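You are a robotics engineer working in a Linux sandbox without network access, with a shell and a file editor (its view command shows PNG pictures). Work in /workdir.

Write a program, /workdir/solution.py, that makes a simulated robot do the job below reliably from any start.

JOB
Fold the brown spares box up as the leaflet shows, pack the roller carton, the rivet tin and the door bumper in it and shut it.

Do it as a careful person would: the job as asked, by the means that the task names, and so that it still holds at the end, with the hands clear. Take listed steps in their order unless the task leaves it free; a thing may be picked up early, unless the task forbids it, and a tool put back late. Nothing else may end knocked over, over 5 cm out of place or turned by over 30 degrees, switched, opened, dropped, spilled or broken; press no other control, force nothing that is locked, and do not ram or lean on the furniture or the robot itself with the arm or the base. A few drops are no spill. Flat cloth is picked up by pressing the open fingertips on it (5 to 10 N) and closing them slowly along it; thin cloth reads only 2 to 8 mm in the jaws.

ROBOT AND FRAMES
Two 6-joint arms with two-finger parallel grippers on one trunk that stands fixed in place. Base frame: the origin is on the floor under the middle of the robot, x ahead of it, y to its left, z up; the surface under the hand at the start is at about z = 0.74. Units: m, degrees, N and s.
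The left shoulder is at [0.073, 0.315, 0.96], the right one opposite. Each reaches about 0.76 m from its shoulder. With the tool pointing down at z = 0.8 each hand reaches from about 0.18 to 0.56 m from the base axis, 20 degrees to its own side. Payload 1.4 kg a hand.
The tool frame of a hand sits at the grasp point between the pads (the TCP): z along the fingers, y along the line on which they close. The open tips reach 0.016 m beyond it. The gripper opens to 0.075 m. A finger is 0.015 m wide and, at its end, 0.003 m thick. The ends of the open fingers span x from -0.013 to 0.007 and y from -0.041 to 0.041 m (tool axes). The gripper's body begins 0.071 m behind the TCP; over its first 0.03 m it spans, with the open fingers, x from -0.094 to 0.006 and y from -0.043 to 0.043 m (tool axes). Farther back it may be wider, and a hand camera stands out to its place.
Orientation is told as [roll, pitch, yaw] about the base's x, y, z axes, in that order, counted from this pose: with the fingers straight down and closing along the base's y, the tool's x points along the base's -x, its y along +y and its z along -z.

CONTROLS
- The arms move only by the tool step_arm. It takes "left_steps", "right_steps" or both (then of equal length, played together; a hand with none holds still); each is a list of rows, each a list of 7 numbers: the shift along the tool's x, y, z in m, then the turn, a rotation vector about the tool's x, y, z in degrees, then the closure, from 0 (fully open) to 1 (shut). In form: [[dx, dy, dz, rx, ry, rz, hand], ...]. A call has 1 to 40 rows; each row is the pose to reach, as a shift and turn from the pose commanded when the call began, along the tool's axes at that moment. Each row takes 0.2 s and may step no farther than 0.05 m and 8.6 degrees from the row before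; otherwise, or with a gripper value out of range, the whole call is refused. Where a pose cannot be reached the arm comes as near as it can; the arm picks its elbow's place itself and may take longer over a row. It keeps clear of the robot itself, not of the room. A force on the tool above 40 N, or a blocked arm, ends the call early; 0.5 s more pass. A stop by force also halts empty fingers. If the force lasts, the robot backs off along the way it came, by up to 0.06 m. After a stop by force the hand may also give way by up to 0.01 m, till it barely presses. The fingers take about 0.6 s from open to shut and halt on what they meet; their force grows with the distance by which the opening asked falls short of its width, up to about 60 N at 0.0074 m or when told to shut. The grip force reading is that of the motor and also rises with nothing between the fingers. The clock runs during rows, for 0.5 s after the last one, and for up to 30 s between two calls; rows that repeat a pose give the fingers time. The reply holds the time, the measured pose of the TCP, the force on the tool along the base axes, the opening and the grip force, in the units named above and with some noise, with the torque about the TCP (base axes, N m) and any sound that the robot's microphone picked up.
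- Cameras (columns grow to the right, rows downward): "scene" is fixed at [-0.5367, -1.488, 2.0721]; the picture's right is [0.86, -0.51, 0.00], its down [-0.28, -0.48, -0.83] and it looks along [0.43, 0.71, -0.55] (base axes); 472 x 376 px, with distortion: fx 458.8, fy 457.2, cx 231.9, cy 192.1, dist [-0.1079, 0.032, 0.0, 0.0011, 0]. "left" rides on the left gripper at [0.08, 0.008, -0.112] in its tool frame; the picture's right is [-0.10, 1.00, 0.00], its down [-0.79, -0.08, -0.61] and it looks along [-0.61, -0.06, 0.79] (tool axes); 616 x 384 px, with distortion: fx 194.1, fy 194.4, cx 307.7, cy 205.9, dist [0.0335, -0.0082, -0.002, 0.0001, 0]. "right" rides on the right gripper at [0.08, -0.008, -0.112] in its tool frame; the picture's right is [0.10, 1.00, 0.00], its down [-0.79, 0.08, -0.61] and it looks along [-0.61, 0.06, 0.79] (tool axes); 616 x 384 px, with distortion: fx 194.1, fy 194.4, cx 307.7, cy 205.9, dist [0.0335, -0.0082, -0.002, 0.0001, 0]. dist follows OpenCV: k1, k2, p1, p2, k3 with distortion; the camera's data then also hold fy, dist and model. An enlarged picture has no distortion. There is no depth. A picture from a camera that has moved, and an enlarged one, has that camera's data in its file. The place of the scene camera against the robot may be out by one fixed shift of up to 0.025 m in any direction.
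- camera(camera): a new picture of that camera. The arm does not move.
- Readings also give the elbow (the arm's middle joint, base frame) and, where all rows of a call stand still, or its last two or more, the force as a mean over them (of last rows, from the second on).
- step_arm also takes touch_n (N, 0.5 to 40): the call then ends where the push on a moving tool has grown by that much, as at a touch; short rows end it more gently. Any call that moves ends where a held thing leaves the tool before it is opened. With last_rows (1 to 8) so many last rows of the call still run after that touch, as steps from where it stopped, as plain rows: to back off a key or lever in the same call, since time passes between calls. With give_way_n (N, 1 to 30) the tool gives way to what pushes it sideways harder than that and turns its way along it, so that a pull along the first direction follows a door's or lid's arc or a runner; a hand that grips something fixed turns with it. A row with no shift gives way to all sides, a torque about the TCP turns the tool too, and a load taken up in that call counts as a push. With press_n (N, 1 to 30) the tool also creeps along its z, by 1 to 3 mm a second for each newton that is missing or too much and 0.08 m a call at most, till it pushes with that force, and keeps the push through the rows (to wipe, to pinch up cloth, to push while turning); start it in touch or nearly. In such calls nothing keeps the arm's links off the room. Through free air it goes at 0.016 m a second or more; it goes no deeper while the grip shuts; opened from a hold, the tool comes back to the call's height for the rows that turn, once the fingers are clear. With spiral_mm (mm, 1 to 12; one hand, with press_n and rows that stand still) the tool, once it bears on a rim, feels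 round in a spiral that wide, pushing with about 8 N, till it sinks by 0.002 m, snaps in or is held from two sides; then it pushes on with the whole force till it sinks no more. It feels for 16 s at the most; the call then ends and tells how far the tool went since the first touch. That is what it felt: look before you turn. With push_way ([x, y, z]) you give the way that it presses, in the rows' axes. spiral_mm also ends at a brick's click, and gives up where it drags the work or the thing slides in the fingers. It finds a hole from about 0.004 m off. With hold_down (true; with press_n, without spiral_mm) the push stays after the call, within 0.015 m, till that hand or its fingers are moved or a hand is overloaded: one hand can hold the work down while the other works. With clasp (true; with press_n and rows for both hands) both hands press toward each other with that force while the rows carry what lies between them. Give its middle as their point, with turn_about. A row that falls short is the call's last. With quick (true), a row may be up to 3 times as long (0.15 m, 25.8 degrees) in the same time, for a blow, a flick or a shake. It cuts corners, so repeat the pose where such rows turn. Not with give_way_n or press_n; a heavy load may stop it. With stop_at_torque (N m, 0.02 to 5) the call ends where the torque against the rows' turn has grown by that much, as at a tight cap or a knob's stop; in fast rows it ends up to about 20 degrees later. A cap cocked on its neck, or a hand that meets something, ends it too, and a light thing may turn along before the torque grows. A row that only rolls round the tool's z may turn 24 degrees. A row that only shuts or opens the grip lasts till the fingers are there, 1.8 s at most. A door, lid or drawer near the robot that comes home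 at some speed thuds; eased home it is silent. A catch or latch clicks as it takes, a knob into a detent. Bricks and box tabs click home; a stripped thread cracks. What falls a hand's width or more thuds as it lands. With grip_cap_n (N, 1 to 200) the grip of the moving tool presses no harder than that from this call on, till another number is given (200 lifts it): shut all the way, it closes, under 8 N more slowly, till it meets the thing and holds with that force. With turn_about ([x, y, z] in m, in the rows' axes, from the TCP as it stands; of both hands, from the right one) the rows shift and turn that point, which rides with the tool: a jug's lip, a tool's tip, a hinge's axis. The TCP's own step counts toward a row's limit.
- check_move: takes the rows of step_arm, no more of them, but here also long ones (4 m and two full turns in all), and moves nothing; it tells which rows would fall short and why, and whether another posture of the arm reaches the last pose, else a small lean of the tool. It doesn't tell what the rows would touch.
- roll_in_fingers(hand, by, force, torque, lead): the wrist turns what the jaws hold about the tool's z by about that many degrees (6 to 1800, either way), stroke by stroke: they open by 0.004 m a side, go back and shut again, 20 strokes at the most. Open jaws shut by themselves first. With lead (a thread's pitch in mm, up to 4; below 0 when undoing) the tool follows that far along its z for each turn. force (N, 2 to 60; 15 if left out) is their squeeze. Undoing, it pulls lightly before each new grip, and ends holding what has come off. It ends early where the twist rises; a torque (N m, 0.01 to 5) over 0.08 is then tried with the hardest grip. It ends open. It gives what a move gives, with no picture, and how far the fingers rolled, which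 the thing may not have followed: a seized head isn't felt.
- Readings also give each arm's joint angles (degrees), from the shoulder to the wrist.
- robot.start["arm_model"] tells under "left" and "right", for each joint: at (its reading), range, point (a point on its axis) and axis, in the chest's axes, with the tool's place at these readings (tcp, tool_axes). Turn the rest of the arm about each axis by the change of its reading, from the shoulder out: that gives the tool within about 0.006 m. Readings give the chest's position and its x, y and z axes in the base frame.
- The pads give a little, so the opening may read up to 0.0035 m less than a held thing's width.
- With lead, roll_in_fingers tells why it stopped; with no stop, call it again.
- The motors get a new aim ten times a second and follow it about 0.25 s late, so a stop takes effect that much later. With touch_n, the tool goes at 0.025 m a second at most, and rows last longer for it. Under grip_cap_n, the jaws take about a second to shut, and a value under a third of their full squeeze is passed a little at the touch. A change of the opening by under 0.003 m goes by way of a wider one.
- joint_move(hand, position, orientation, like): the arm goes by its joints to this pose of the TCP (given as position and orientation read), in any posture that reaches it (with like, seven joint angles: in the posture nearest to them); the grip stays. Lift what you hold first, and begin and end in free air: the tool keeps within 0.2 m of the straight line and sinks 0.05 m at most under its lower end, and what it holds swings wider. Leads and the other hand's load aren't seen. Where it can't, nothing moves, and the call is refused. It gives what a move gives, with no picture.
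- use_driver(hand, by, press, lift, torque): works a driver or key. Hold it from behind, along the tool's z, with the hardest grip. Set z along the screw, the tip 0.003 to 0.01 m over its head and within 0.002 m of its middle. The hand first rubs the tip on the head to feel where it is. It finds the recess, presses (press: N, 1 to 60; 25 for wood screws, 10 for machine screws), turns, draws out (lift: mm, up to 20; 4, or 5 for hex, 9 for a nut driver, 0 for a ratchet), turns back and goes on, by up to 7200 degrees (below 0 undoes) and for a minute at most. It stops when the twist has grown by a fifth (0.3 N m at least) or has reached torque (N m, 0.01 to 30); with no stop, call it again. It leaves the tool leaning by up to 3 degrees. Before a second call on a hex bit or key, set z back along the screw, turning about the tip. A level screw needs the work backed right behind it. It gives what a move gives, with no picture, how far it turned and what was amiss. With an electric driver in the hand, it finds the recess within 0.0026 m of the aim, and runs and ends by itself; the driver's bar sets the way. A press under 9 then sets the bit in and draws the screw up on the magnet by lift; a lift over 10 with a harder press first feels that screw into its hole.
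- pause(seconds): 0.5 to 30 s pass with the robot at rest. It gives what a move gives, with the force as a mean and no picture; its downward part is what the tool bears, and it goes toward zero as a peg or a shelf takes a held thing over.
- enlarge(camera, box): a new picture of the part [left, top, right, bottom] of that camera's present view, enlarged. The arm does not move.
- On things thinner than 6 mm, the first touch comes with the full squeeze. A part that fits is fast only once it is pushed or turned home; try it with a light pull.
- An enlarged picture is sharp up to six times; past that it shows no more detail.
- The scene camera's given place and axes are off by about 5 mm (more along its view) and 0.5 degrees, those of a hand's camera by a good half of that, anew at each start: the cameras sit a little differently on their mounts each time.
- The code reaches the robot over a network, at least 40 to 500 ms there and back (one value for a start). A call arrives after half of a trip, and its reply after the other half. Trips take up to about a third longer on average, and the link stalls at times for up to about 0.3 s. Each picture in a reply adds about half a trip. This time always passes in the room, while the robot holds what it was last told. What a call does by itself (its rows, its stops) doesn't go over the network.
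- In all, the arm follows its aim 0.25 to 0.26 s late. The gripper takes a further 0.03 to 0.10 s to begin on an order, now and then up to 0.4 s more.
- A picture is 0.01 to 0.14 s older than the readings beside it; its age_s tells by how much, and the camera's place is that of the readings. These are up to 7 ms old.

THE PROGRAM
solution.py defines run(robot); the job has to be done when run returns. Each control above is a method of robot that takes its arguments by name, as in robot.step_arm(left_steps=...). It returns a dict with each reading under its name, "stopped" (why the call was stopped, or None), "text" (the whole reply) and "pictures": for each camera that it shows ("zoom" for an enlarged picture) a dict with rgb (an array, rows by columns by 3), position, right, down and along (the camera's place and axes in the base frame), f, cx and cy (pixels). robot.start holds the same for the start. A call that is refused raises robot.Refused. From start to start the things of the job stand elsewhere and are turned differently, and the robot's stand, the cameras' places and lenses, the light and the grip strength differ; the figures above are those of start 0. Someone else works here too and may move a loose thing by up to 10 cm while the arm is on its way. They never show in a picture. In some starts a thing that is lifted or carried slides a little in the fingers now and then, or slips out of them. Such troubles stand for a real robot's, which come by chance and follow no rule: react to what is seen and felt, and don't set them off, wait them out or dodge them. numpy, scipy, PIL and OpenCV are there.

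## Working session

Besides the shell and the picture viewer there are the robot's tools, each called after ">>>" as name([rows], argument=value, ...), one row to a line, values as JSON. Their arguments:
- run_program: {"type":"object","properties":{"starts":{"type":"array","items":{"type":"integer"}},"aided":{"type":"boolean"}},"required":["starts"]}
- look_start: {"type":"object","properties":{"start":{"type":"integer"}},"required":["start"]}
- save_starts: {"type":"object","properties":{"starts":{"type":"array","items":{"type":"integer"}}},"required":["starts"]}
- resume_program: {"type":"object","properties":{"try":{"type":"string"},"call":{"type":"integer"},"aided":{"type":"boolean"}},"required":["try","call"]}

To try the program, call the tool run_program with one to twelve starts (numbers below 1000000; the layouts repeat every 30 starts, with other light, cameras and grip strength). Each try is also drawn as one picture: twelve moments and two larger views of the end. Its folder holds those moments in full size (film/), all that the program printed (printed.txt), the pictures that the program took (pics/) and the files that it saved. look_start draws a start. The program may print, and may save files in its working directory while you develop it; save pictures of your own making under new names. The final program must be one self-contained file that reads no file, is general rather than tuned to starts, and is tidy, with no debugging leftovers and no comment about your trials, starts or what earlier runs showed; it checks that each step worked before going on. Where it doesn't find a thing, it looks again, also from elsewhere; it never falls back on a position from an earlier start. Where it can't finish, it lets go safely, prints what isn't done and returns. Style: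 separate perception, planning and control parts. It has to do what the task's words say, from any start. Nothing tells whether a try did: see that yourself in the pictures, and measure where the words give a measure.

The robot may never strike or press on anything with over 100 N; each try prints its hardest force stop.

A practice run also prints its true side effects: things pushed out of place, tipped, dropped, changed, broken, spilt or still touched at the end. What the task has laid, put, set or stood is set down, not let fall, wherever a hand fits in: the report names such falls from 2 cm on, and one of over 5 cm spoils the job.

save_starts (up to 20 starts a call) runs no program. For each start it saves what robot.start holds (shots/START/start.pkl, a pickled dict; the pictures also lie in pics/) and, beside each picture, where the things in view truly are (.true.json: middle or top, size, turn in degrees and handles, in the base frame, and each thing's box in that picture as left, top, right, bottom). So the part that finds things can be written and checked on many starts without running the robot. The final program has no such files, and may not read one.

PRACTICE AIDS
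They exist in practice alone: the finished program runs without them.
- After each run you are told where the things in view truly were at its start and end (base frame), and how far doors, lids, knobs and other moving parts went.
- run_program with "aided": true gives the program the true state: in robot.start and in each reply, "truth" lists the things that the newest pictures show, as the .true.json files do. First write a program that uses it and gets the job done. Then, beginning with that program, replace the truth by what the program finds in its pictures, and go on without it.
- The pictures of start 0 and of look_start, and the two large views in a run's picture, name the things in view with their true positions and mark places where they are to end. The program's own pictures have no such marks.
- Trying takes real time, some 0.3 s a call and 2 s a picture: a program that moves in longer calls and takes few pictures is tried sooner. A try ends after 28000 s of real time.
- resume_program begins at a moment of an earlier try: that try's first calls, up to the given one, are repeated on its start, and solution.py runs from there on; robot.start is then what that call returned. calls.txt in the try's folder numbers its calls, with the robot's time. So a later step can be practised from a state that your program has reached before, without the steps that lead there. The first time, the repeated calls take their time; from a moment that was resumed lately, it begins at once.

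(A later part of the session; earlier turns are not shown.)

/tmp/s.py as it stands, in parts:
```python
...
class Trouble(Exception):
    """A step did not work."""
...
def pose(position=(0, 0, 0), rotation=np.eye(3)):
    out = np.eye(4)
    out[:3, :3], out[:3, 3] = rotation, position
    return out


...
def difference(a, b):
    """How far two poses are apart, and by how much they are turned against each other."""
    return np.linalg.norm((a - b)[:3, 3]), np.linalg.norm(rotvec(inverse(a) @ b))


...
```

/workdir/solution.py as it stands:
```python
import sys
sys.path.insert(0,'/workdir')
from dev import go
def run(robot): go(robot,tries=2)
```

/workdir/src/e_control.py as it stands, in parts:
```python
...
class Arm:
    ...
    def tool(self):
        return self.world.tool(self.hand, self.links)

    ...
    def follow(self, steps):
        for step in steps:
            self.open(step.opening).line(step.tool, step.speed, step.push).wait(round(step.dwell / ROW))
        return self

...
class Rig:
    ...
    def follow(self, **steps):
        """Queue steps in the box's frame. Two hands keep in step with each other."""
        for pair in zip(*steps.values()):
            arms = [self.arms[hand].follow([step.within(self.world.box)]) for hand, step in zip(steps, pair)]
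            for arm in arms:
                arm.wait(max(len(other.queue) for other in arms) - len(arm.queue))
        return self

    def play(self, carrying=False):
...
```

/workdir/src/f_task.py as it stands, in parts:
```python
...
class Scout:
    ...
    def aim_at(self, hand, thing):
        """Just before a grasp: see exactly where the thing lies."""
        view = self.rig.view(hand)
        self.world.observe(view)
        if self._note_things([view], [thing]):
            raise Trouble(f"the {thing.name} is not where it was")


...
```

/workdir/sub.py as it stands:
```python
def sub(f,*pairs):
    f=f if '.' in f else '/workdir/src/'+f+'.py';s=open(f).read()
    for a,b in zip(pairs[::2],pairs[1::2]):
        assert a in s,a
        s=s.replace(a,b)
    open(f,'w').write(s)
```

```bash
cd /workdir; cat build.py; cat stub.sh
```

```text
"""concatenates src/ into one self-contained file: python build.py [out]"""
import re,sys
HEAD='''"""Folds the brown spares box, packs three things in it and shuts it.

Parts, in this order: geometry and models, perception, planning, control, and the task itself.
"""

import itertools
import re
from contextlib import suppress
from functools import partial

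import cv2
import numpy as np
from scipy.optimize import least_squares
from scipy.spatial.distance import cdist
from scipy.spatial.transform import Rotation
'''
parts=[]
for n in 'a_geometry b_arm c_vision c_world c_things d_plan d_moves e_control f_task'.split():
    out=[]
    for l in open(f'/workdir/src/{n}.py'):
        if '# build: drop' in l:continue
        if re.match(r'(import|from) ',l):assert l in HEAD,l;continue
        out.append(l)
    parts.append(''.join(out).strip('\n'))
text=HEAD+'\n'+'\n\n\n'.join(parts)+'\n';compile(text,'solution.py','exec')
open(sys.argv[1] if sys.argv[1:] else '/workdir/solution.py','w').write(text);print(text.count('\n'),'lines')
#!/bin/bash
# stub.sh [args of go]  -> dev stub in solution.py
printf "import sys\nsys.path.insert(0,'/workdir')\nfrom dev import go\ndef run(robot): go(robot,$1)\n" > /workdir/solution.py
```

```bash
cd /workdir && cat src/c_things.py
```

```text
from c_world import *  # build: drop


class Room:
    """The bounds of the blue table and the place of the leaflet that leans back on it."""

    LEAFLET_LEAN = 20
    CELL = 5 * MM

    def __init__(self, world, views):
        votes, feet = 0, []
        for view in views:
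            chart = Chart(view, world.camera(view), (0.1, -0.9), (0.8, 1.6), self.CELL)
            colour = table_colour(chart.rgb[40:90, 100:240][chart.seen[40:90, 100:240]])
            light, tint = chart.rgb.mean(-1) / colour.mean(), warmth(chart.rgb) - warmth(colour)
            table = chart.seen & (np.abs(tint) < 0.035) & (light > 0.55)
            paper = chart.seen & (tint > 0.06) & (brownness(chart.rgb) < 0.4) & (light > 0.9)
            ends = table[:-6] & table[1:-5] & table[2:-4] & paper[4:-2] & paper[5:-1] & paper[6:]
            votes += np.where(table, 1, -1) * (chart.seen & ((light > 0.55) | (tint > 0.12)))
            feet.append(chart.places[3:-3][ends])
        under_box = (np.abs(apply(inverse(world.box), chart.places) + 65 * MM * Y) < mm(150, 270, 9)).all(-1)
        votes, xs, ys = np.sign(votes) * ~under_box, chart.places[:, 0, 0], chart.places[0, :, 1]
        self.right, self.left = self._run(ys, (votes + under_box > 0)[xs > 0.3].sum(0) > 12)
        votes = votes[:, (ys > self.right) & (ys < self.left)]
        self.near, self.far = self._run(xs, ((votes > 0).sum(1) > 20) & ((votes.sum(1) > 0) | (xs > 0.3)))
        feet = np.vstack(feet)
        feet = feet[(feet[:, 0] > self.near + 0.25) & (feet[:, 0] < self.far - 0.06)]
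        feet = feet[(feet[:, 1] > self.right + 0.04) & (feet[:, 1] < self.left - 0.04)]
        self.foot, self.span = self.far, (self.right, self.left)
        if len(feet) > 20:
            self.foot = np.percentile(feet[:, 0], 20)
            self.span = np.percentile(feet[np.abs(feet[:, 0] - self.foot) < 0.025, 1], [0.5, 99.5])

    @staticmethod
    def _run(places, covered):
        """The ends of the longest stretch of covered places."""
        if not covered.any():
            raise Trouble("the table is not in sight")
        stretch = np.cumsum(~covered)
        longest = places[covered & (stretch == np.bincount(stretch[covered]).argmax())]
        return longest[0], longest[-1]

    def on_table(self, place, margin):
        return (self.near + margin < place[0] < self.far - margin
                and self.right + margin < place[1] < self.left - margin)

    def gaps(self, balls):
        """To the leaflet, the wall and whatever may stand on the neighbouring tables."""
        x, y, height = balls[:, 0], balls[:, 1], balls[:, 2] - TABLE_Z
        leaflet = np.max([(self.foot - x) * cos(self.LEAFLET_LEAN) + height * sin(self.LEAFLET_LEAN),
                          self.span[0] - y, y - self.span[1]], 0)
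        neighbours = np.maximum(np.minimum(self.left - y, y - self.right) + 0.05, height - 0.13)
        return np.min([leaflet, neighbours, self.far - x], 0) - balls[:, 3]


class Thing:
    """Something to pack. Its frame lies under its middle, with x along its longer side."""

    def __init__(self, name, size, slot, coloured, is_round=False):
        self.name, self.size, self.slot = name, mm(*size), mm(*slot, 0) + Z * BOARD
        self.coloured, self.is_round = coloured, is_round
        self.rests = [self.size] if is_round else [self.size, self.size[[0, 2, 1]]]
        self.frame, self.packed = None, False

    def corners(self, frame, size):
        """The corners of its coloured part; of a tin that is the lid."""
        if self.is_round:
            turns = np.arange(0, 360, 20)
            shape = [(cos(turn) / 2, sin(turn) / 2, z) for turn in turns for z in (0.8, 1)]
        else:
            shape = list(itertools.product((-0.5, 0.5), (-0.5, 0.5), (0, 1)))
        return apply(frame, np.array(shape) * size)

    def balls(self, frame):
        radius = min(self.size) / 2
        grid = np.array(list(itertools.product(np.linspace(-1, 1, 4), repeat=2)))
        if self.is_round:
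            grid /= np.maximum(np.linalg.norm(grid, axis=1, keepdims=True), 1)
        return carried(frame, np.array([[x, y, z, radius] for x, y in grid * (self.size[:2] / 2 - 0.7 * radius)
                                        for z in {radius, self.size[2] - radius}]))

    def in_slot(self, box):
        shift, turn = difference(box @ pose(self.slot), self.frame)
        return shift < 12 * MM and (self.is_round or abs(wrap(turn, 180)) < 20)

    def gaps(self, balls):
        block = np.array([[-0.5, -0.5, 0], [0.5, 0.5, 1]]) * self.size
        return gaps_to_block(carried(inverse(self.frame), balls), block)


def blue_or_label(canvas):
    blue = warmth(canvas.rgb) < -0.2
    beside = cv2.dilate(blue.astype(np.uint8), np.ones((61, 61), np.uint8)) > 0
    return [blue | beside & (np.abs(warmth(canvas.rgb)) < 0.045) & (canvas.light > 1.05)]


def red(canvas):
    return [redness(canvas.rgb) > 0.16]


def black(canvas):
    return [(canvas.light < level) & (np.abs(warmth(canvas.rgb)) < 0.12) for level in (0.45, 0.62)]


def things_to_pack():
    return [Thing("roller carton", (75, 48, 22), (-30, 16), blue_or_label),
            Thing("rivet tin", (46, 46, 20), (46, 18), red, is_round=True),
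            Thing("door bumper", (60, 26, 21), (0, -35), black)]


class Sighting:
    """Where a thing's shape fits a patch of its colour, and how well."""

    def __init__(self, world, canvas, thing, patch, unknown):
        evidence = np.where(patch, 1, np.where(unknown, 0, -1)).astype(np.float32)
        middle = canvas.on_level(np.argwhere(patch).mean(0)[::-1], TABLE_Z + 0.7 * min(thing.size))
        ground = world.ground(middle)

        def frame(x):
            return pose([*x[:2], ground], rot(Z * x[2]))

        def fit(size, yaw):
            score, x = climb(lambda x: canvas.total(evidence, [thing.corners(frame(x), size)]),
                             [*middle[:2], yaw], (6 * MM, 6 * MM, 16), 3)
            return score * (1 if size is thing.rests[0] else 0.86), frame(x), size

        fits = [fit(size, yaw) for size in thing.rests for yaw in range(0, 180, 180 if thing.is_round else 60)]
        _, self.frame, self.size = max(fits, key=lambda result: result[0])
        cover = canvas.cover([thing.corners(self.frame, self.size)]) > 0
        self.area = (cover & patch).sum()
        self.overlap = self.area / (cover & ~unknown | patch).sum()
        inside = canvas.view.shows(apply(canvas.back, thing.corners(self.frame, self.size))).mean()
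        self.shown = inside * self.area / max(cover.sum(), 1)

    @property
    def merit(self):
        return (self.overlap * self.shown) ** 4 * self.area ** 0.5


def sightings(world, canvas, thing):
    """The places on the table at which this view plainly shows the thing."""
    walls = canvas.cover([apply(world.box @ frame, PANEL_CORNERS[name])
                          for name, frame in fold(world.angles).items() if raised(name, frame)])
    unknown = ~canvas.open | (walls > 0)
    contours = []
    for mask in thing.coloured(canvas):
        mask = (mask & canvas.open).astype(np.uint8)
        for tidying in (cv2.MORPH_CLOSE, cv2.MORPH_OPEN):
            mask = cv2.morphologyEx(mask, tidying, np.ones((5, 5), np.uint8))
        contours += cv2.findContours(mask, cv2.RETR_EXTERNAL, cv2.CHAIN_APPROX_NONE)[0]
    for contour in contours:
        middle = canvas.on_level(contour[:, 0].mean(0), TABLE_Z + 0.7 * min(thing.size))
        if cv2.contourArea(contour) < 25 or not world.room.on_table(middle, 0):
            continue
        patch = cv2.drawContours(np.zeros_like(mask), [contour], 0, 1, cv2.FILLED) > 0
        usual = canvas.cover([thing.corners(pose([*middle[:2], TABLE_Z]), thing.rests[0])]).sum()
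        if 0.35 * usual < patch.sum() < 2 * usual:
            sighting = Sighting(world, canvas, thing, patch, unknown)
            if sighting.overlap > 0.68 and sighting.shown > 0.55:
                yield sighting
```

```bash
cd /workdir && cat src/e_control.py
```

```text
from d_moves import *  # build: drop
import re
from contextlib import suppress

# ======================================================================================
# Control
# ======================================================================================

ROW = 0.2
ROWS_A_CALL = 40
FULL_SQUEEZE = 200
SLIDING_FRICTION = 0.5
CUT_SHORT = r".*(?:out of reach|commanded pose is now).*"


class Arm:
    """Turns true tool poses into rows for one arm, and keeps track of what it was told."""

    def __init__(self, hand, world, reading):
        self.hand, self.world = hand, world
        self.queue = []
        self.closure = 0.0
        self.squeeze = self.told_squeeze = FULL_SQUEEZE
        self.read(reading)
        self.restart()

    def read(self, reading):
        turn = Rotation.from_euler("xyz", reading[self.hand + "_orientation"], degrees=True)
        self.reading = pose(reading[self.hand + "_position"], turn.as_matrix() @ DOWN)
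        self.joints = backward(self.hand, self.reading)
        self.opening = reading[self.hand + "_opening"]

    def restart(self):
        """Take up the command from where the arm stands."""
        self.told, self.aim_joints, self.lead = self.reading, self.joints, np.zeros(6)
        self.push = np.zeros(3)
        self.queue.clear()

    @property
    def strain(self):
        """How far a load holds each joint off its aim."""
        return backward(self.hand, self.told) - self.lead * JOINT_FRICTION - self.joints

    @property
    def links(self):
        """The joint angles behind the gears, which give under a load."""
        return self.joints - self.strain * GEAR_GIVE

    @property
    def exerted(self):
        softness = tip_jacobian(self.hand, self.joints) / JOINT_STIFFNESS[:, None]
        return np.linalg.lstsq(softness, self.strain, rcond=None)[0]

    @property
    def tool(self):
        return self.world.tool(self.hand, self.links)

    @property
    def lag(self):
        """From the fingertips to where they are meant to be."""
        return apply(self.aim, TIP) - apply(self.tool, TIP)

    @property
    def aim(self):
        return self.world.tool(self.hand, self.aim_joints)

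    def confirm(self, tolerance, complaint):
        """Make sure that the fingertips have got to where they are meant to be."""
        self.world.lagged(self, complaint)  # build: drop
        if np.linalg.norm(self.lag) > tolerance:
            raise Trouble(complaint)

    def _add(self, joints):
        if joint_margin(joints) < -3:
            raise Trouble(f"the {self.hand} arm cannot reach that far")
        self.lead = np.clip(self.lead + (joints - self.aim_joints) / 0.12, -1, 1)
        self.aim_joints = joints
        led = pushing(self.hand, joints, self.push) + self.lead * JOINT_FRICTION
        led = np.clip(led, *(JOINT_LIMITS + [0.5, -0.5]).T)
        last, target = self.queue[-1][0] if self.queue else self.told, forward(self.hand, led)
        count = self._rows(last, target, 0.048, 8.3)
        self.queue += [(blend(last, target, (i + 1) / count), self.closure, self.push)
                       for i in range(count)]

    @staticmethod
    def _rows(a, b, shift, turn):
        change = inverse(a) @ b
        return max(1, int(np.ceil(max(np.linalg.norm(change[:3, 3]) / shift,
                                      np.linalg.norm(rotvec(change)) / turn))))

    def line(self, tool, speed=0.15, push=(0, 0, 0)):
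        """Go straight to a pose; push is the force that the tips are to exert there."""
        start, old, new = self.aim, self.push, np.asarray(push, float)
        count = self._rows(start, pose((new - old) * 2 * MM) @ tool, speed * ROW, 7.0)
        for i in range(count):
            self.push = old + (new - old) * (i + 1) / count
            self._add(self.world.joints_for(self.hand, blend(start, tool, (i + 1) / count)))
        return self

    def swing(self, joints):
        """Go by the joints, through free air."""
        start = self.aim_joints
        count = int(np.abs(joints - start).max() / 7) + 1
        for i in range(count):
            self._add(start + (joints - start) * (i + 1) / count)
        return self

    def follow(self, steps):
        for step in steps:
            self.open(step.opening).line(step.tool, step.speed, step.push).wait(round(step.dwell / ROW))
        return self

    def lift(self, height, way=Z):
        """Stop pushing, then draw back."""
        return self.line(self.aim, 0.1).line(pose(unit(way) * height) @ self.aim, 0.1)

    def catch_up(self):
        """Push a little more or less, so that the fingertips get to where they are meant to be."""
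        way = unit(self.push)
        return self.line(self.aim, 0.03, self.push + way * np.clip(250 * self.lag @ way, -1, 1))

    def brace(self, worker, weight):
        """Keep bearing down, and meet the other hand's queued sideways push row by row."""
        for _, _, push in worker.queue[len(self.queue):]:
            self.push = np.append(-0.3 * push[:2], -weight)
            self._add(self.aim_joints)
        return self

    def wait(self, rows=1):
        for _ in range(rows):
            self._add(self.aim_joints)
        return self

    def open(self, width):
        self.closure = float(np.clip(1 - width / FULL_OPENING, 0, 1))
        return self

    def rows(self, count):
        """The next rows of the queue; the last one is repeated if there are too few."""
        self.queue += self.queue[-1:] * (count - len(self.queue))
        changes = [(inverse(self.told) @ target, closure) for target, closure, _ in self.queue[:count]]
        return [[*map(float, change[:3, 3]), *map(float, rotvec(change)), closure]
                for change, closure in changes]

    def played(self, count):
        self.told, self.queue = self.queue[count - 1][0], self.queue[count:]


class Mirror:
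    """The robot with left and right exchanged, in its controls, its readings and its pictures."""

    FLIP = np.array([1, -1, 1])

    def __init__(self, robot):
        self.robot, self.Refused = robot, robot.Refused
        self.start = self._readings(robot.pause(seconds=0.5))

    def _readings(self, reply):
        signs = {"_position": self.FLIP, "_orientation": -self.FLIP, "_opening": 1}
        return {**reply, **{other_hand(hand) + key: np.multiply(reply[hand + key], sign)
                            for hand in HANDS for key, sign in signs.items()}}

    def step_arm(self, **arguments):
        signs = [*self.FLIP, *-self.FLIP, 1]
        steps = {other_hand(hand) + "_steps": np.multiply(arguments.pop(hand + "_steps"), signs).tolist()
                 for hand in HANDS if hand + "_steps" in arguments}
        return self._readings(self.robot.step_arm(**steps, **arguments))

    def joint_move(self, hand, position, orientation):
        return self._readings(self.robot.joint_move(hand=other_hand(hand), position=(self.FLIP * position).tolist(),
                                                    orientation=(-self.FLIP * orientation).tolist()))

    def camera(self, camera):
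        real = self.robot.camera(camera=other_hand(camera))["pictures"][other_hand(camera)]
        rgb = np.asarray(real["rgb"])[:, ::-1]
        picture = {**real, **{key: self.FLIP * real[key] for key in ("position", "down", "along")},
                   "right": -self.FLIP * real["right"], "rgb": rgb, "cx": rgb.shape[1] - 1 - real["cx"],
                   "dist": np.multiply(real["dist"], [1, 1, 1, -1, 1])}
        return {"pictures": {camera: picture}}


class Rig:
    """The robot: plays what the arms have queued and takes pictures."""

    def __init__(self, robot, world):
        self.robot, self.world = robot, world
        self.arms = {hand: Arm(hand, world, robot.start) for hand in HANDS}
        self.text = ""

    def use_mirror(self):
        """From now on work in the mirror image of the room."""
        flip = pose(rotation=np.diag(Mirror.FLIP))
        told = {other_hand(hand): flip @ arm.told @ flip for hand, arm in self.arms.items()}
        self.robot = Mirror(self.robot)
        for hand, arm in self.arms.items():
            arm.read(self.robot.start)
            arm.restart()
            arm.told = told[hand]

    def follow(self, **steps):
        """Queue steps in the box's frame. Two hands keep in step with each other."""
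        for pair in zip(*steps.values()):
            arms = [self.arms[hand].follow([step.within(self.world.box)]) for hand, step in zip(steps, pair)]
            for arm in arms:
                arm.wait(max(len(other.queue) for other in arms) - len(arm.queue))
        return self

    def play(self, carrying=False):
        self.text = ""
        while any(arm.queue for arm in self.arms.values()):
            busy = [arm for arm in self.arms.values() if arm.queue]
            count = min(ROWS_A_CALL, max(len(arm.queue) for arm in busy))
            arguments = {arm.hand + "_steps": arm.rows(count) for arm in busy}
            if any(arm.squeeze != arm.told_squeeze for arm in busy):
                arguments["grip_cap_n"] = min(arm.squeeze for arm in busy)
                for arm in busy:
                    arm.squeeze = arm.told_squeeze = arguments["grip_cap_n"]
            reply = self._call("step_arm", **arguments)
            why = reply["stopped"] or "".join(re.findall(CUT_SHORT, reply["text"]))
            if why and (carrying or "left the tool" not in why):
                for arm in self.arms.values():
                    arm.restart()
                self.retell()
                raise Trouble(f"a move was cut short ({why})")
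            for arm in busy:
                arm.played(min(map(int, re.findall(r"row (\d+)", why) + [count])))
            if why:
                print("   resumed after", why)  # build: drop
                self.retell()

    def retell(self):
        """Make sure that the arms' commands are the ones on record. A stop resets both."""
        def tell(arm):
            turn = Rotation.from_matrix(arm.told[:3, :3] @ DOWN).as_euler("xyz", degrees=True)
            return self._call("joint_move", hand=arm.hand, position=arm.told[:3, 3].tolist(),
                              orientation=turn.tolist())

        pressing_first = sorted(self.arms.values(), key=lambda arm: arm.push[2])
        for _ in range(5):
            if not any(tell(arm)["stopped"] for arm in pressing_first):
                return

    def _call(self, control, **arguments):
        try:
            reply = getattr(self.robot, control)(**arguments)
        except self.robot.Refused as refusal:
            raise Trouble(f"{control} was refused ({refusal})") from refusal
        self.text += reply["text"]
        for arm in self.arms.values():
            arm.read(reply)
        return reply

    def travel(self, **steps):
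        """Take one hand or both through free air to the poses of these steps."""
        goals = [(hand, self.world.joints_for(hand, step.tool), step.opening)
                 for hand, step in steps.items()]
        orders = list(itertools.permutations(goals))
        if len(goals) == 2:
            orders += [((b[0], REST[b[0]], b[2]), a, b) for a, b in orders]
        for order in orders:
            ways = self._ways(order)
            if ways:
                for (hand, goal, opening), way in zip(order, ways):
                    arm = self.arms[hand]
                    arm.squeeze = FULL_SQUEEZE
                    if opening < arm.opening - 3 * MM:
                        arm.open(opening).wait(2)
                        self.play()
                    if np.abs(goal - arm.aim_joints).max() > 0.5 or opening > arm.opening + 3 * MM:
                        for joints in way:
                            arm.open(opening).swing(joints)
                        self.play()
                    if np.abs(arm.strain).max() > 2:
                        print("   strain", arm.strain)  # build: drop
                        self.retell()
                return
        raise Trouble("there is no free way for the hands")

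    def _ways(self, order):
        state = {hand: (arm.aim_joints, arm.opening, arm.push) for hand, arm in self.arms.items()}
        ways = []
        for hand, goal, opening in order:
            start = state.pop(hand)[0]
            (other, stance), = state.items()
            last = len(ways) == len(order) - 1
            ways.append(find_way(self.world, hand, start, goal, opening,
                                 Posture(self.world, other, *stance), -4 * MM if last else 12 * MM))
            if ways[-1] is None:
                return None
            state[hand] = (goal, opening, np.zeros(3))
        return ways

    def stand_by(self, **moves):
        """Take the hands to the beginnings of these moves, and out of the way if they have none."""
        self.travel(**{hand: moves[hand][0][0].within(self.world.box) if hand in moves
                       else Step(self.world.tool(hand, REST[hand]), FULL_OPENING)
                       for hand in sorted(HANDS, key=moves.__contains__)})

    def get_ready(self, *jobs):
        moves = choose_moves(self.world, *jobs)
        self.stand_by(**{job.hand: move for job, move in zip(jobs, moves)})
        return moves

    def push_along(self, arm, steps, weight):
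        """Follow steps against a resistance, never far ahead of the fingertips and harder where they stall.

        The other hand bears down with this weight meanwhile.
        """
        steps = [step.within(self.world.box) for step in steps]
        places = np.array([apply(step.tool, TIP) for step in steps])
        ways = [unit(way) for way in np.gradient(places, axis=0)]
        told = reached = extra = 0
        while told < len(steps) - 1:
            ahead = np.clip(reached + 4, told, len(steps) - 1)
            extra = extra + 1 if ahead == told else extra * (0.5 if ahead > told + 1 else 1)
            if extra > 5:
                raise Trouble("the panel does not give way")
            for k in range(told, ahead + 1):
                arm.line(steps[k].tool, steps[k].speed, steps[k].push + extra * ways[reached])
            self.arms[other_hand(arm.hand)].brace(arm, weight)
            self.play()
            told, reached = ahead, np.linalg.norm(places - apply(arm.tool, TIP), axis=1).argmin()

    def slide(self, start, goal):
        """With both hands bearing down on the box, slide it over the table."""
        def tips():
            return [apply(arm.tool, TIP) * [1, 1, 0] for arm in self.arms.values()]

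        def span(a, b):
            return pose((a + b) / 2, rot(Z * heading(b - a)))

        def to_go(tool):
            return apply(goal @ tool, TIP) - apply(self.world.box @ tool, TIP)

        held = {arm: inverse(start) @ arm.aim for arm in self.arms.values()}
        grip, (shift, turn) = inverse(span(*tips())) @ start, difference(start, goal)
        for arm, tool in held.items():
            arm.line(arm.aim, 0.02, arm.push - SLIDING_FRICTION * arm.push[2] * unit(to_go(tool)))
        for share in np.linspace(0, 1, int(max(shift / (7 * MM), turn / 2)) + 2)[1:]:
            for arm, tool in held.items():
                arm.line(blend(start, goal, share) @ tool, push=arm.push)
        for rounds_left in (2, 1, 0):
            self.play()
            self.world.place_box(span(*tips()) @ grip)
            if rounds_left and max(np.linalg.norm(to_go(tool)) for tool in held.values()) > 4 * MM:
                for arm, tool in held.items():
                    arm.line(arm.aim, 0.01, arm.push + np.clip(220 * to_go(tool), -2.5, 2.5))

    def set_down(self, arm):
        """Lower what a hand holds until it rests on something."""
        with suppress(Trouble):
            while arm.opening > 15 * MM and arm.aim[2, 3] > TABLE_Z + 20 * MM and arm.exerted[2] > -4:
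                arm.line(pose(-8 * MM * Z) @ arm.aim, 0.02)
                self.play(carrying=True)

    def let_go(self):
        """Open the fingers a little and draw the hands back from whatever they touch."""
        for arm in sorted(self.arms.values(), key=lambda arm: -arm.tool[2, 3]):
            for way in (Z - arm.tool[:3, 2], Z, -arm.tool[:3, 2]):
                with suppress(Trouble):
                    arm.queue.clear()
                    if arm.tool[2, 3] < TABLE_Z + 0.2:
                        arm.open(arm.opening + 15 * MM).line(arm.aim).wait(4).lift(0.08, way)
                        self.play()
                    break

    def view(self, hand):
        picture = self.robot.camera(camera=hand)["pictures"][hand]
        arms = {arm.hand: (arm.links, arm.opening) for arm in self.arms.values()}
        return View(picture, hand, arms, self.world.cast[hand])
```

```bash
cd /workdir && python - <<'E'
from sub import sub
sub('f_task','''                best = max(seen, key=lambda sighting: sighting.merit)
''','''                best = max(seen, key=lambda sighting: sighting.merit * thing.likelihood(sighting.frame))
''','''        rig.follow(**{hand: leave}).play()
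        self.scout.aim_at(hand, thing)
''','''        thing.frame = pose(arm.tool[:3, 3] - taken_at) @ thing.frame
        rig.follow(**{hand: leave}).play()
        self.scout.aim_at(hand, thing)
''','''            raise Trouble("the grip missed")
''','''            raise Trouble("the grip missed")
        taken_at = arm.tool[:3, 3]
''')
sub('c_things','''    def in_slot(self, box):
''','''    def likelihood(self, frame):
        """A place counts for more the nearer it is to where the thing was last."""
        return 1 if self.frame is None else np.interp(difference(self.frame, frame)[0], (0.03, 0.2), (1, 0.25))

    def in_slot(self, box):
''')
E
(time python dry.py 2) > d1.txt 2>&1 & (time python dry.py 29) > d2.txt 2>&1; wait; tail -30 d1.txt; tail -30 d2.txt
```

```text
folding the side+: lifting the edge of the side+ did not work
folding the side+: lifting the edge of the side+ did not work
folding the side+: lifting the edge of the side+ did not work
folding the side+: lifting the edge of the side+ did not work
  STOPPED fold the sides folding the side+ did not work
2 cpu 42 s 950 calls 732 pics 403 {'sliding the box': 71, 'olding the side+': 4, 'dge of the side+': 24} {}

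real	0m43.099s
user	0m42.368s
sys	0m0.128s
folding the side-: lifting the edge of the side- did not work
folding the side-: lifting the edge of the side- did not work
folding the side-: lifting the edge of the side- did not work
folding the side-: lifting the edge of the side- did not work
  STOPPED fold the sides folding the side- did not work
29 cpu 39 s 786 calls 566 pics 306 {'sliding the box': 45, 'olding the side-': 4, 'dge of the side-': 24} {}

real	0m39.942s
user	0m39.371s
sys	0m0.116s
```

```bash
cd /workdir && head -8 d1.txt; head -8 d2.txt; cat dry.py; grep -n "def pinch" -A32 src/d_moves.py; grep -n "def attitudes" -A16 src/d_*.py
```

```text
folding the side+: lifting the edge of the side+ did not work
folding the side+: lifting the edge of the side+ did not work
folding the side+: lifting the edge of the side+ did not work
folding the side+: lifting the edge of the side+ did not work
  STOPPED fold the sides folding the side+ did not work
2 cpu 42 s 950 calls 732 pics 403 {'sliding the box': 71, 'olding the side+': 4, 'dge of the side+': 24} {}

real	0m43.099s
folding the side-: lifting the edge of the side- did not work
folding the side-: lifting the edge of the side- did not work
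folding the side-: lifting the edge of the side- did not work
folding the side-: lifting the edge of the side- did not work
  STOPPED fold the sides folding the side- did not work
29 cpu 39 s 786 calls 566 pics 306 {'sliding the box': 45, 'olding the side-': 4, 'dge of the side-': 24} {}

real	0m39.942s
"""kinematic dry run with ideal perception: python dry.py starts..."""
from dev import *
import json,collections
RIGHT=[-463,-515,-660,-460,-560,-560,-510,-560,-660,-560,-460,-660,-615,-560,-565,-460,-612,-660,-560,-610,-560,-560,-505,-660,-512,-660,-612,-562,-665,-555]
SPAN=[238,248,157,178,326,230,247,217,300,322,292,230,228,233,227,202,212,222,227,299,265,225,230,353,222,230,234,263,267,233]
NEAR=[2,2,2,1,2,2,1,2,2,2,0,2,0,1,0,1,1,1,2,0,2,2,2,0,2,2,0,0,0,0]
class Mock:
    class Refused(Exception):pass
    def __init__(s,n):
        s.start=pickle.load(open(f'/workdir/shots/{n}/start.pkl','rb'));s.r=dict(s.start,text='click',stopped=None);s.n=s.rows=s.pics=0;s.what='start';s.worst={};s.count=collections.Counter()
        s.T={h:Arm(h,None,s.start).reading for h in HANDS};s.op={h:.075 for h in HANDS};s.min=0;s.handled=None
        T={}
        for c in ['scene','right','left']:
            for t in json.load(open(f'/workdir/shots/{n}/pics/000_{c}.true.json'))['things']: T[t['name']]=t
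        s.B,_=true_state(list(T.values()));s.things={k:pose([*t['centre'][:2],.74],rot(Z*t['yaw'])) for k,t in T.items() if 'yaw' in t and 'centre' in t}
        if n==18:F=np.diag([1,-1,1,1.]);s.B=pose([s.B[0,3],-s.B[1,3],.74],rot(Z*23));s.things={k:F@t@F for k,t in s.things.items()}
        elif s.B[0,0]<0:s.B=s.B@pose(rotation=rot(Z*180))
    def mark(s,what):s.what=what;s.count[what]+=1
    def step_arm(s,**k):
        s.n+=1;base=dict(s.T);hs=[h for h in HANDS if h+'_steps' in k];w=s.rig.world
        for i in range(len(k[hs[0]+'_steps'])):
            s.rows+=1
            for h in hs:
                r=k[h+'_steps'][i];s.T[h]=base[h]@pose(r[:3],rot(r[3:6]));s.op[h]=(1-r[6])*.075
            if i%2:continue
            b={h:told_balls(h,backward(h,s.T[h])) for h in HANDS}
            for key,v in[('arms',gap_between(*b.values()))]+[('plat '+h[0],gaps_to_block(b[h],PLATFORM).min()+.005) for h in hs]+[('joint '+h[0],spare_travel(backward(h,s.T[h]))+.012) for h in hs]:
                if v<s.worst.get((s.what,key),.015):s.worst[s.what,key]=v;'-w' in sys.argv and print(s.n,i,key,round(v*1000),[ints(apply(inverse(w.box)@s.T[h],TIP)*1000) for h in HANDS])
        for h in hs:
            s.r[h+'_position']=s.T[h][:3,3];s.r[h+'_orientation']=Rotation.from_matrix(s.T[h][:3,:3]@DOWN).as_euler('xyz',degrees=True);s.r[h+'_opening']=max(s.op[h],s.min,.05*s.what.startswith('lifting'))
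        return dict(s.r)
    def joint_move(s,**k):return dict(s.r)
    def camera(s,**k):s.pics+=1;return s.start
def dry(n):
    m=Mock(n);w=World(things_to_pack());rig=m.rig=Rig(m,w);rng=np.random.default_rng(n)
    def fit_blank(world,views):
        world.place_box(m.B)
        for h in HANDS:world.state[world.ERRORS[h]]+=rng.normal(0,.8,17)*ERROR_SPREAD
        return True
    def room(world,views):
        r=Room.__new__(Room);r.near=.175+.05*NEAR[n];r.foot=r.near+.36+rng.uniform(-.01,.01);r.far=r.foot+.12;r.right=RIGHT[n]*MM;r.left=r.right+.94;r.span=r.right+SPAN[n]*MM+np.array([0,.44])
        if n==18:r.right,r.left,r.span=-r.left,-r.right,-r.span[::-1]
        return r
    def note(s,views,things):
        for t in things:t.frame=m.things[t.name]
        return []
    carry_=Packer.__dict__.get('_carry0',Packer._carry);Packer._carry0=carry_
    def carry2(s,hand,thing,move):
        g=inverse(thing.frame)@w.box@move[1][-1].tool;m.things[thing.name]=w.box@move[3][-1].tool@inverse(g);m.min=thing.size[1]
        if '-v' in sys.argv:print('  ',hand,thing.name,ints(thing.frame[:2,3]*1000),'->',ints(m.things[thing.name][:2,3]*1000),'tilt',np.degrees(np.arccos(-g[2,2])).round())
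        carry_(s,hand,thing,move);m.min=0
    Packer._carry=carry2;Scout._note_things=note
    f_task.fit_blank=fit_blank;f_task.Room=room;Arm.lag=np.zeros(3);f_task.colour_cast=lambda *a:1;Scout._lid_is_to_the_left=lambda s:False;f_task.fit_box=lambda *a,**k:True;f_task.find_mount=lambda v,t:(t,1);World.observe=lambda *a:1
    t0=time.time()
    try:
        for name,f in stages(rig)[:int(os.environ.get('N',99))]:
            t=time.time();f()
            if '-v' in sys.argv:print(m.what,'room',round(w.chosen[1]*1000),'cpu',round(time.time()-t),'t',m.rows//5)
        rig.stand_by()
    except Trouble as t:print('  STOPPED',name,t)
    print(n,'cpu',round(time.time()-t0),'s',m.rows//5,'calls',m.n,'pics',m.pics,{k[-16:]:v for k,v in m.count.items() if v>2},{k[0][-10:]+':'+k[1]:round(v*1000) for k,v in m.worst.items()},flush=True)
if __name__=='__main__':
    for a in sys.argv[1:]:
        if a[0]!='-':dry(int(a))
32:def pinch(crease, top, along, weight, turn):
33-    """Lift a flat edge: one finger stands inside the crease, the other one draws the edge up."""
34-    panel, width = PANELS[crease], WIDTH[crease.strip("+-")]
35-    inset = 11 if crease == "inner" else 14
36-    stand = panel.pivot / MM + np.abs(panel.axis) * along - panel.outward * inset + Z * 1.4
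37-    wide, down = (inset + width + 9) * MM, -weight * Z
38-
39-    def at(angle, opening=None, height=0):
40-        span = panel.outward * (inset + width * cos(angle)) + Z * (width * sin(angle) - BOARD / MM)
41-        span = unit(span) * opening / MM if opening else span
42-        slope = heading([span @ panel.outward, span[2]])
43-        return tip_at(stand + span / 2 + Z * height, rot(panel.axis * slope) @ turn)
44-
45-    catch = touch_down(lambda height: at(0, wide, height), wide, weight) + [Step(at(0), 0, down, 0.03, dwell=1)]
46-    lift = [Step(at(angle), 0, down, 0.05, {crease: angle}) for angle in np.linspace(0, top, 8)[1:]]
47-    leave = [Step(at(top, wide), wide, down, 0.03, dwell=0.2), Step(at(top, wide, 2), wide, speed=0.08),
48-             Step(at(top, wide, 20), wide), Step(at(0.3 * top, wide, 50), wide)]
49-    return [[Step(at(0, wide, 30), wide)], catch, lift[:-1] + [lift[-1].held_for(0.6)], leave]
50-
51-
52-def rest_angle(top):
53-    """The angle to which a crease springs back after it was held at this one."""
54-    return 0.63 * (top - 10)
55-
56-
57-def push_over(crease, start, top, along, force, opening, turn):
58-    """Fold a panel whose edge is off the table, and ease it back. An open hand uses its outer finger."""
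59-    panel, width = PANELS[crease], WIDTH[crease.strip("+-")]
60-    hinge = panel.pivot / MM + np.abs(panel.axis) * along
61-    taper, thickness = (0, 1.4) if opening else (10, 4.4)
62-    finger = heading([-turn[:, 2] @ panel.outward, -turn[2, 2]]) + taper
63-    to_middle = pose(-turn[:, 1] * np.sign(turn[:, 1] @ panel.outward) * opening / 2)
64-
src/d_plan.py:13:def attitudes(liked, leeway=(20, 10, 10)):
src/d_plan.py-14-    """Attitudes (azimuth, lean to x, lean to y) around a liked one, the nearest first."""
src/d_plan.py-15-    shares = [(0, -0.5, 0.5, -1, 1) if spare else (0,) for spare in leeway]
src/d_plan.py-16-    shares = sorted(itertools.product(*shares), key=np.linalg.norm)
src/d_plan.py-17-    return [attitude(*angles) for angles in np.array(liked) + np.array(shares) * leeway]
src/d_plan.py-18-
src/d_plan.py-19-
src/d_plan.py-20-class Step:
src/d_plan.py-21-    """A pose of a hand, with its opening, the force it exerts and the creases' angles by then."""
src/d_plan.py-22-
src/d_plan.py-23-    def __init__(self, tool, opening=0.0, push=(0, 0, 0), speed=0.1, angles=None, dwell=0.0):
src/d_plan.py-24-        self.tool, self.opening, self.speed, self.dwell = tool, opening, speed, dwell
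src/d_plan.py-25-        self.push, self.angles = np.asarray(push, float), angles or {}
src/d_plan.py-26-
src/d_plan.py-27-    def within(self, frame):
src/d_plan.py-28-        return Step(frame @ self.tool, self.opening, frame[:3, :3] @ self.push, self.speed,
src/d_plan.py-29-                    self.angles, self.dwell)
```

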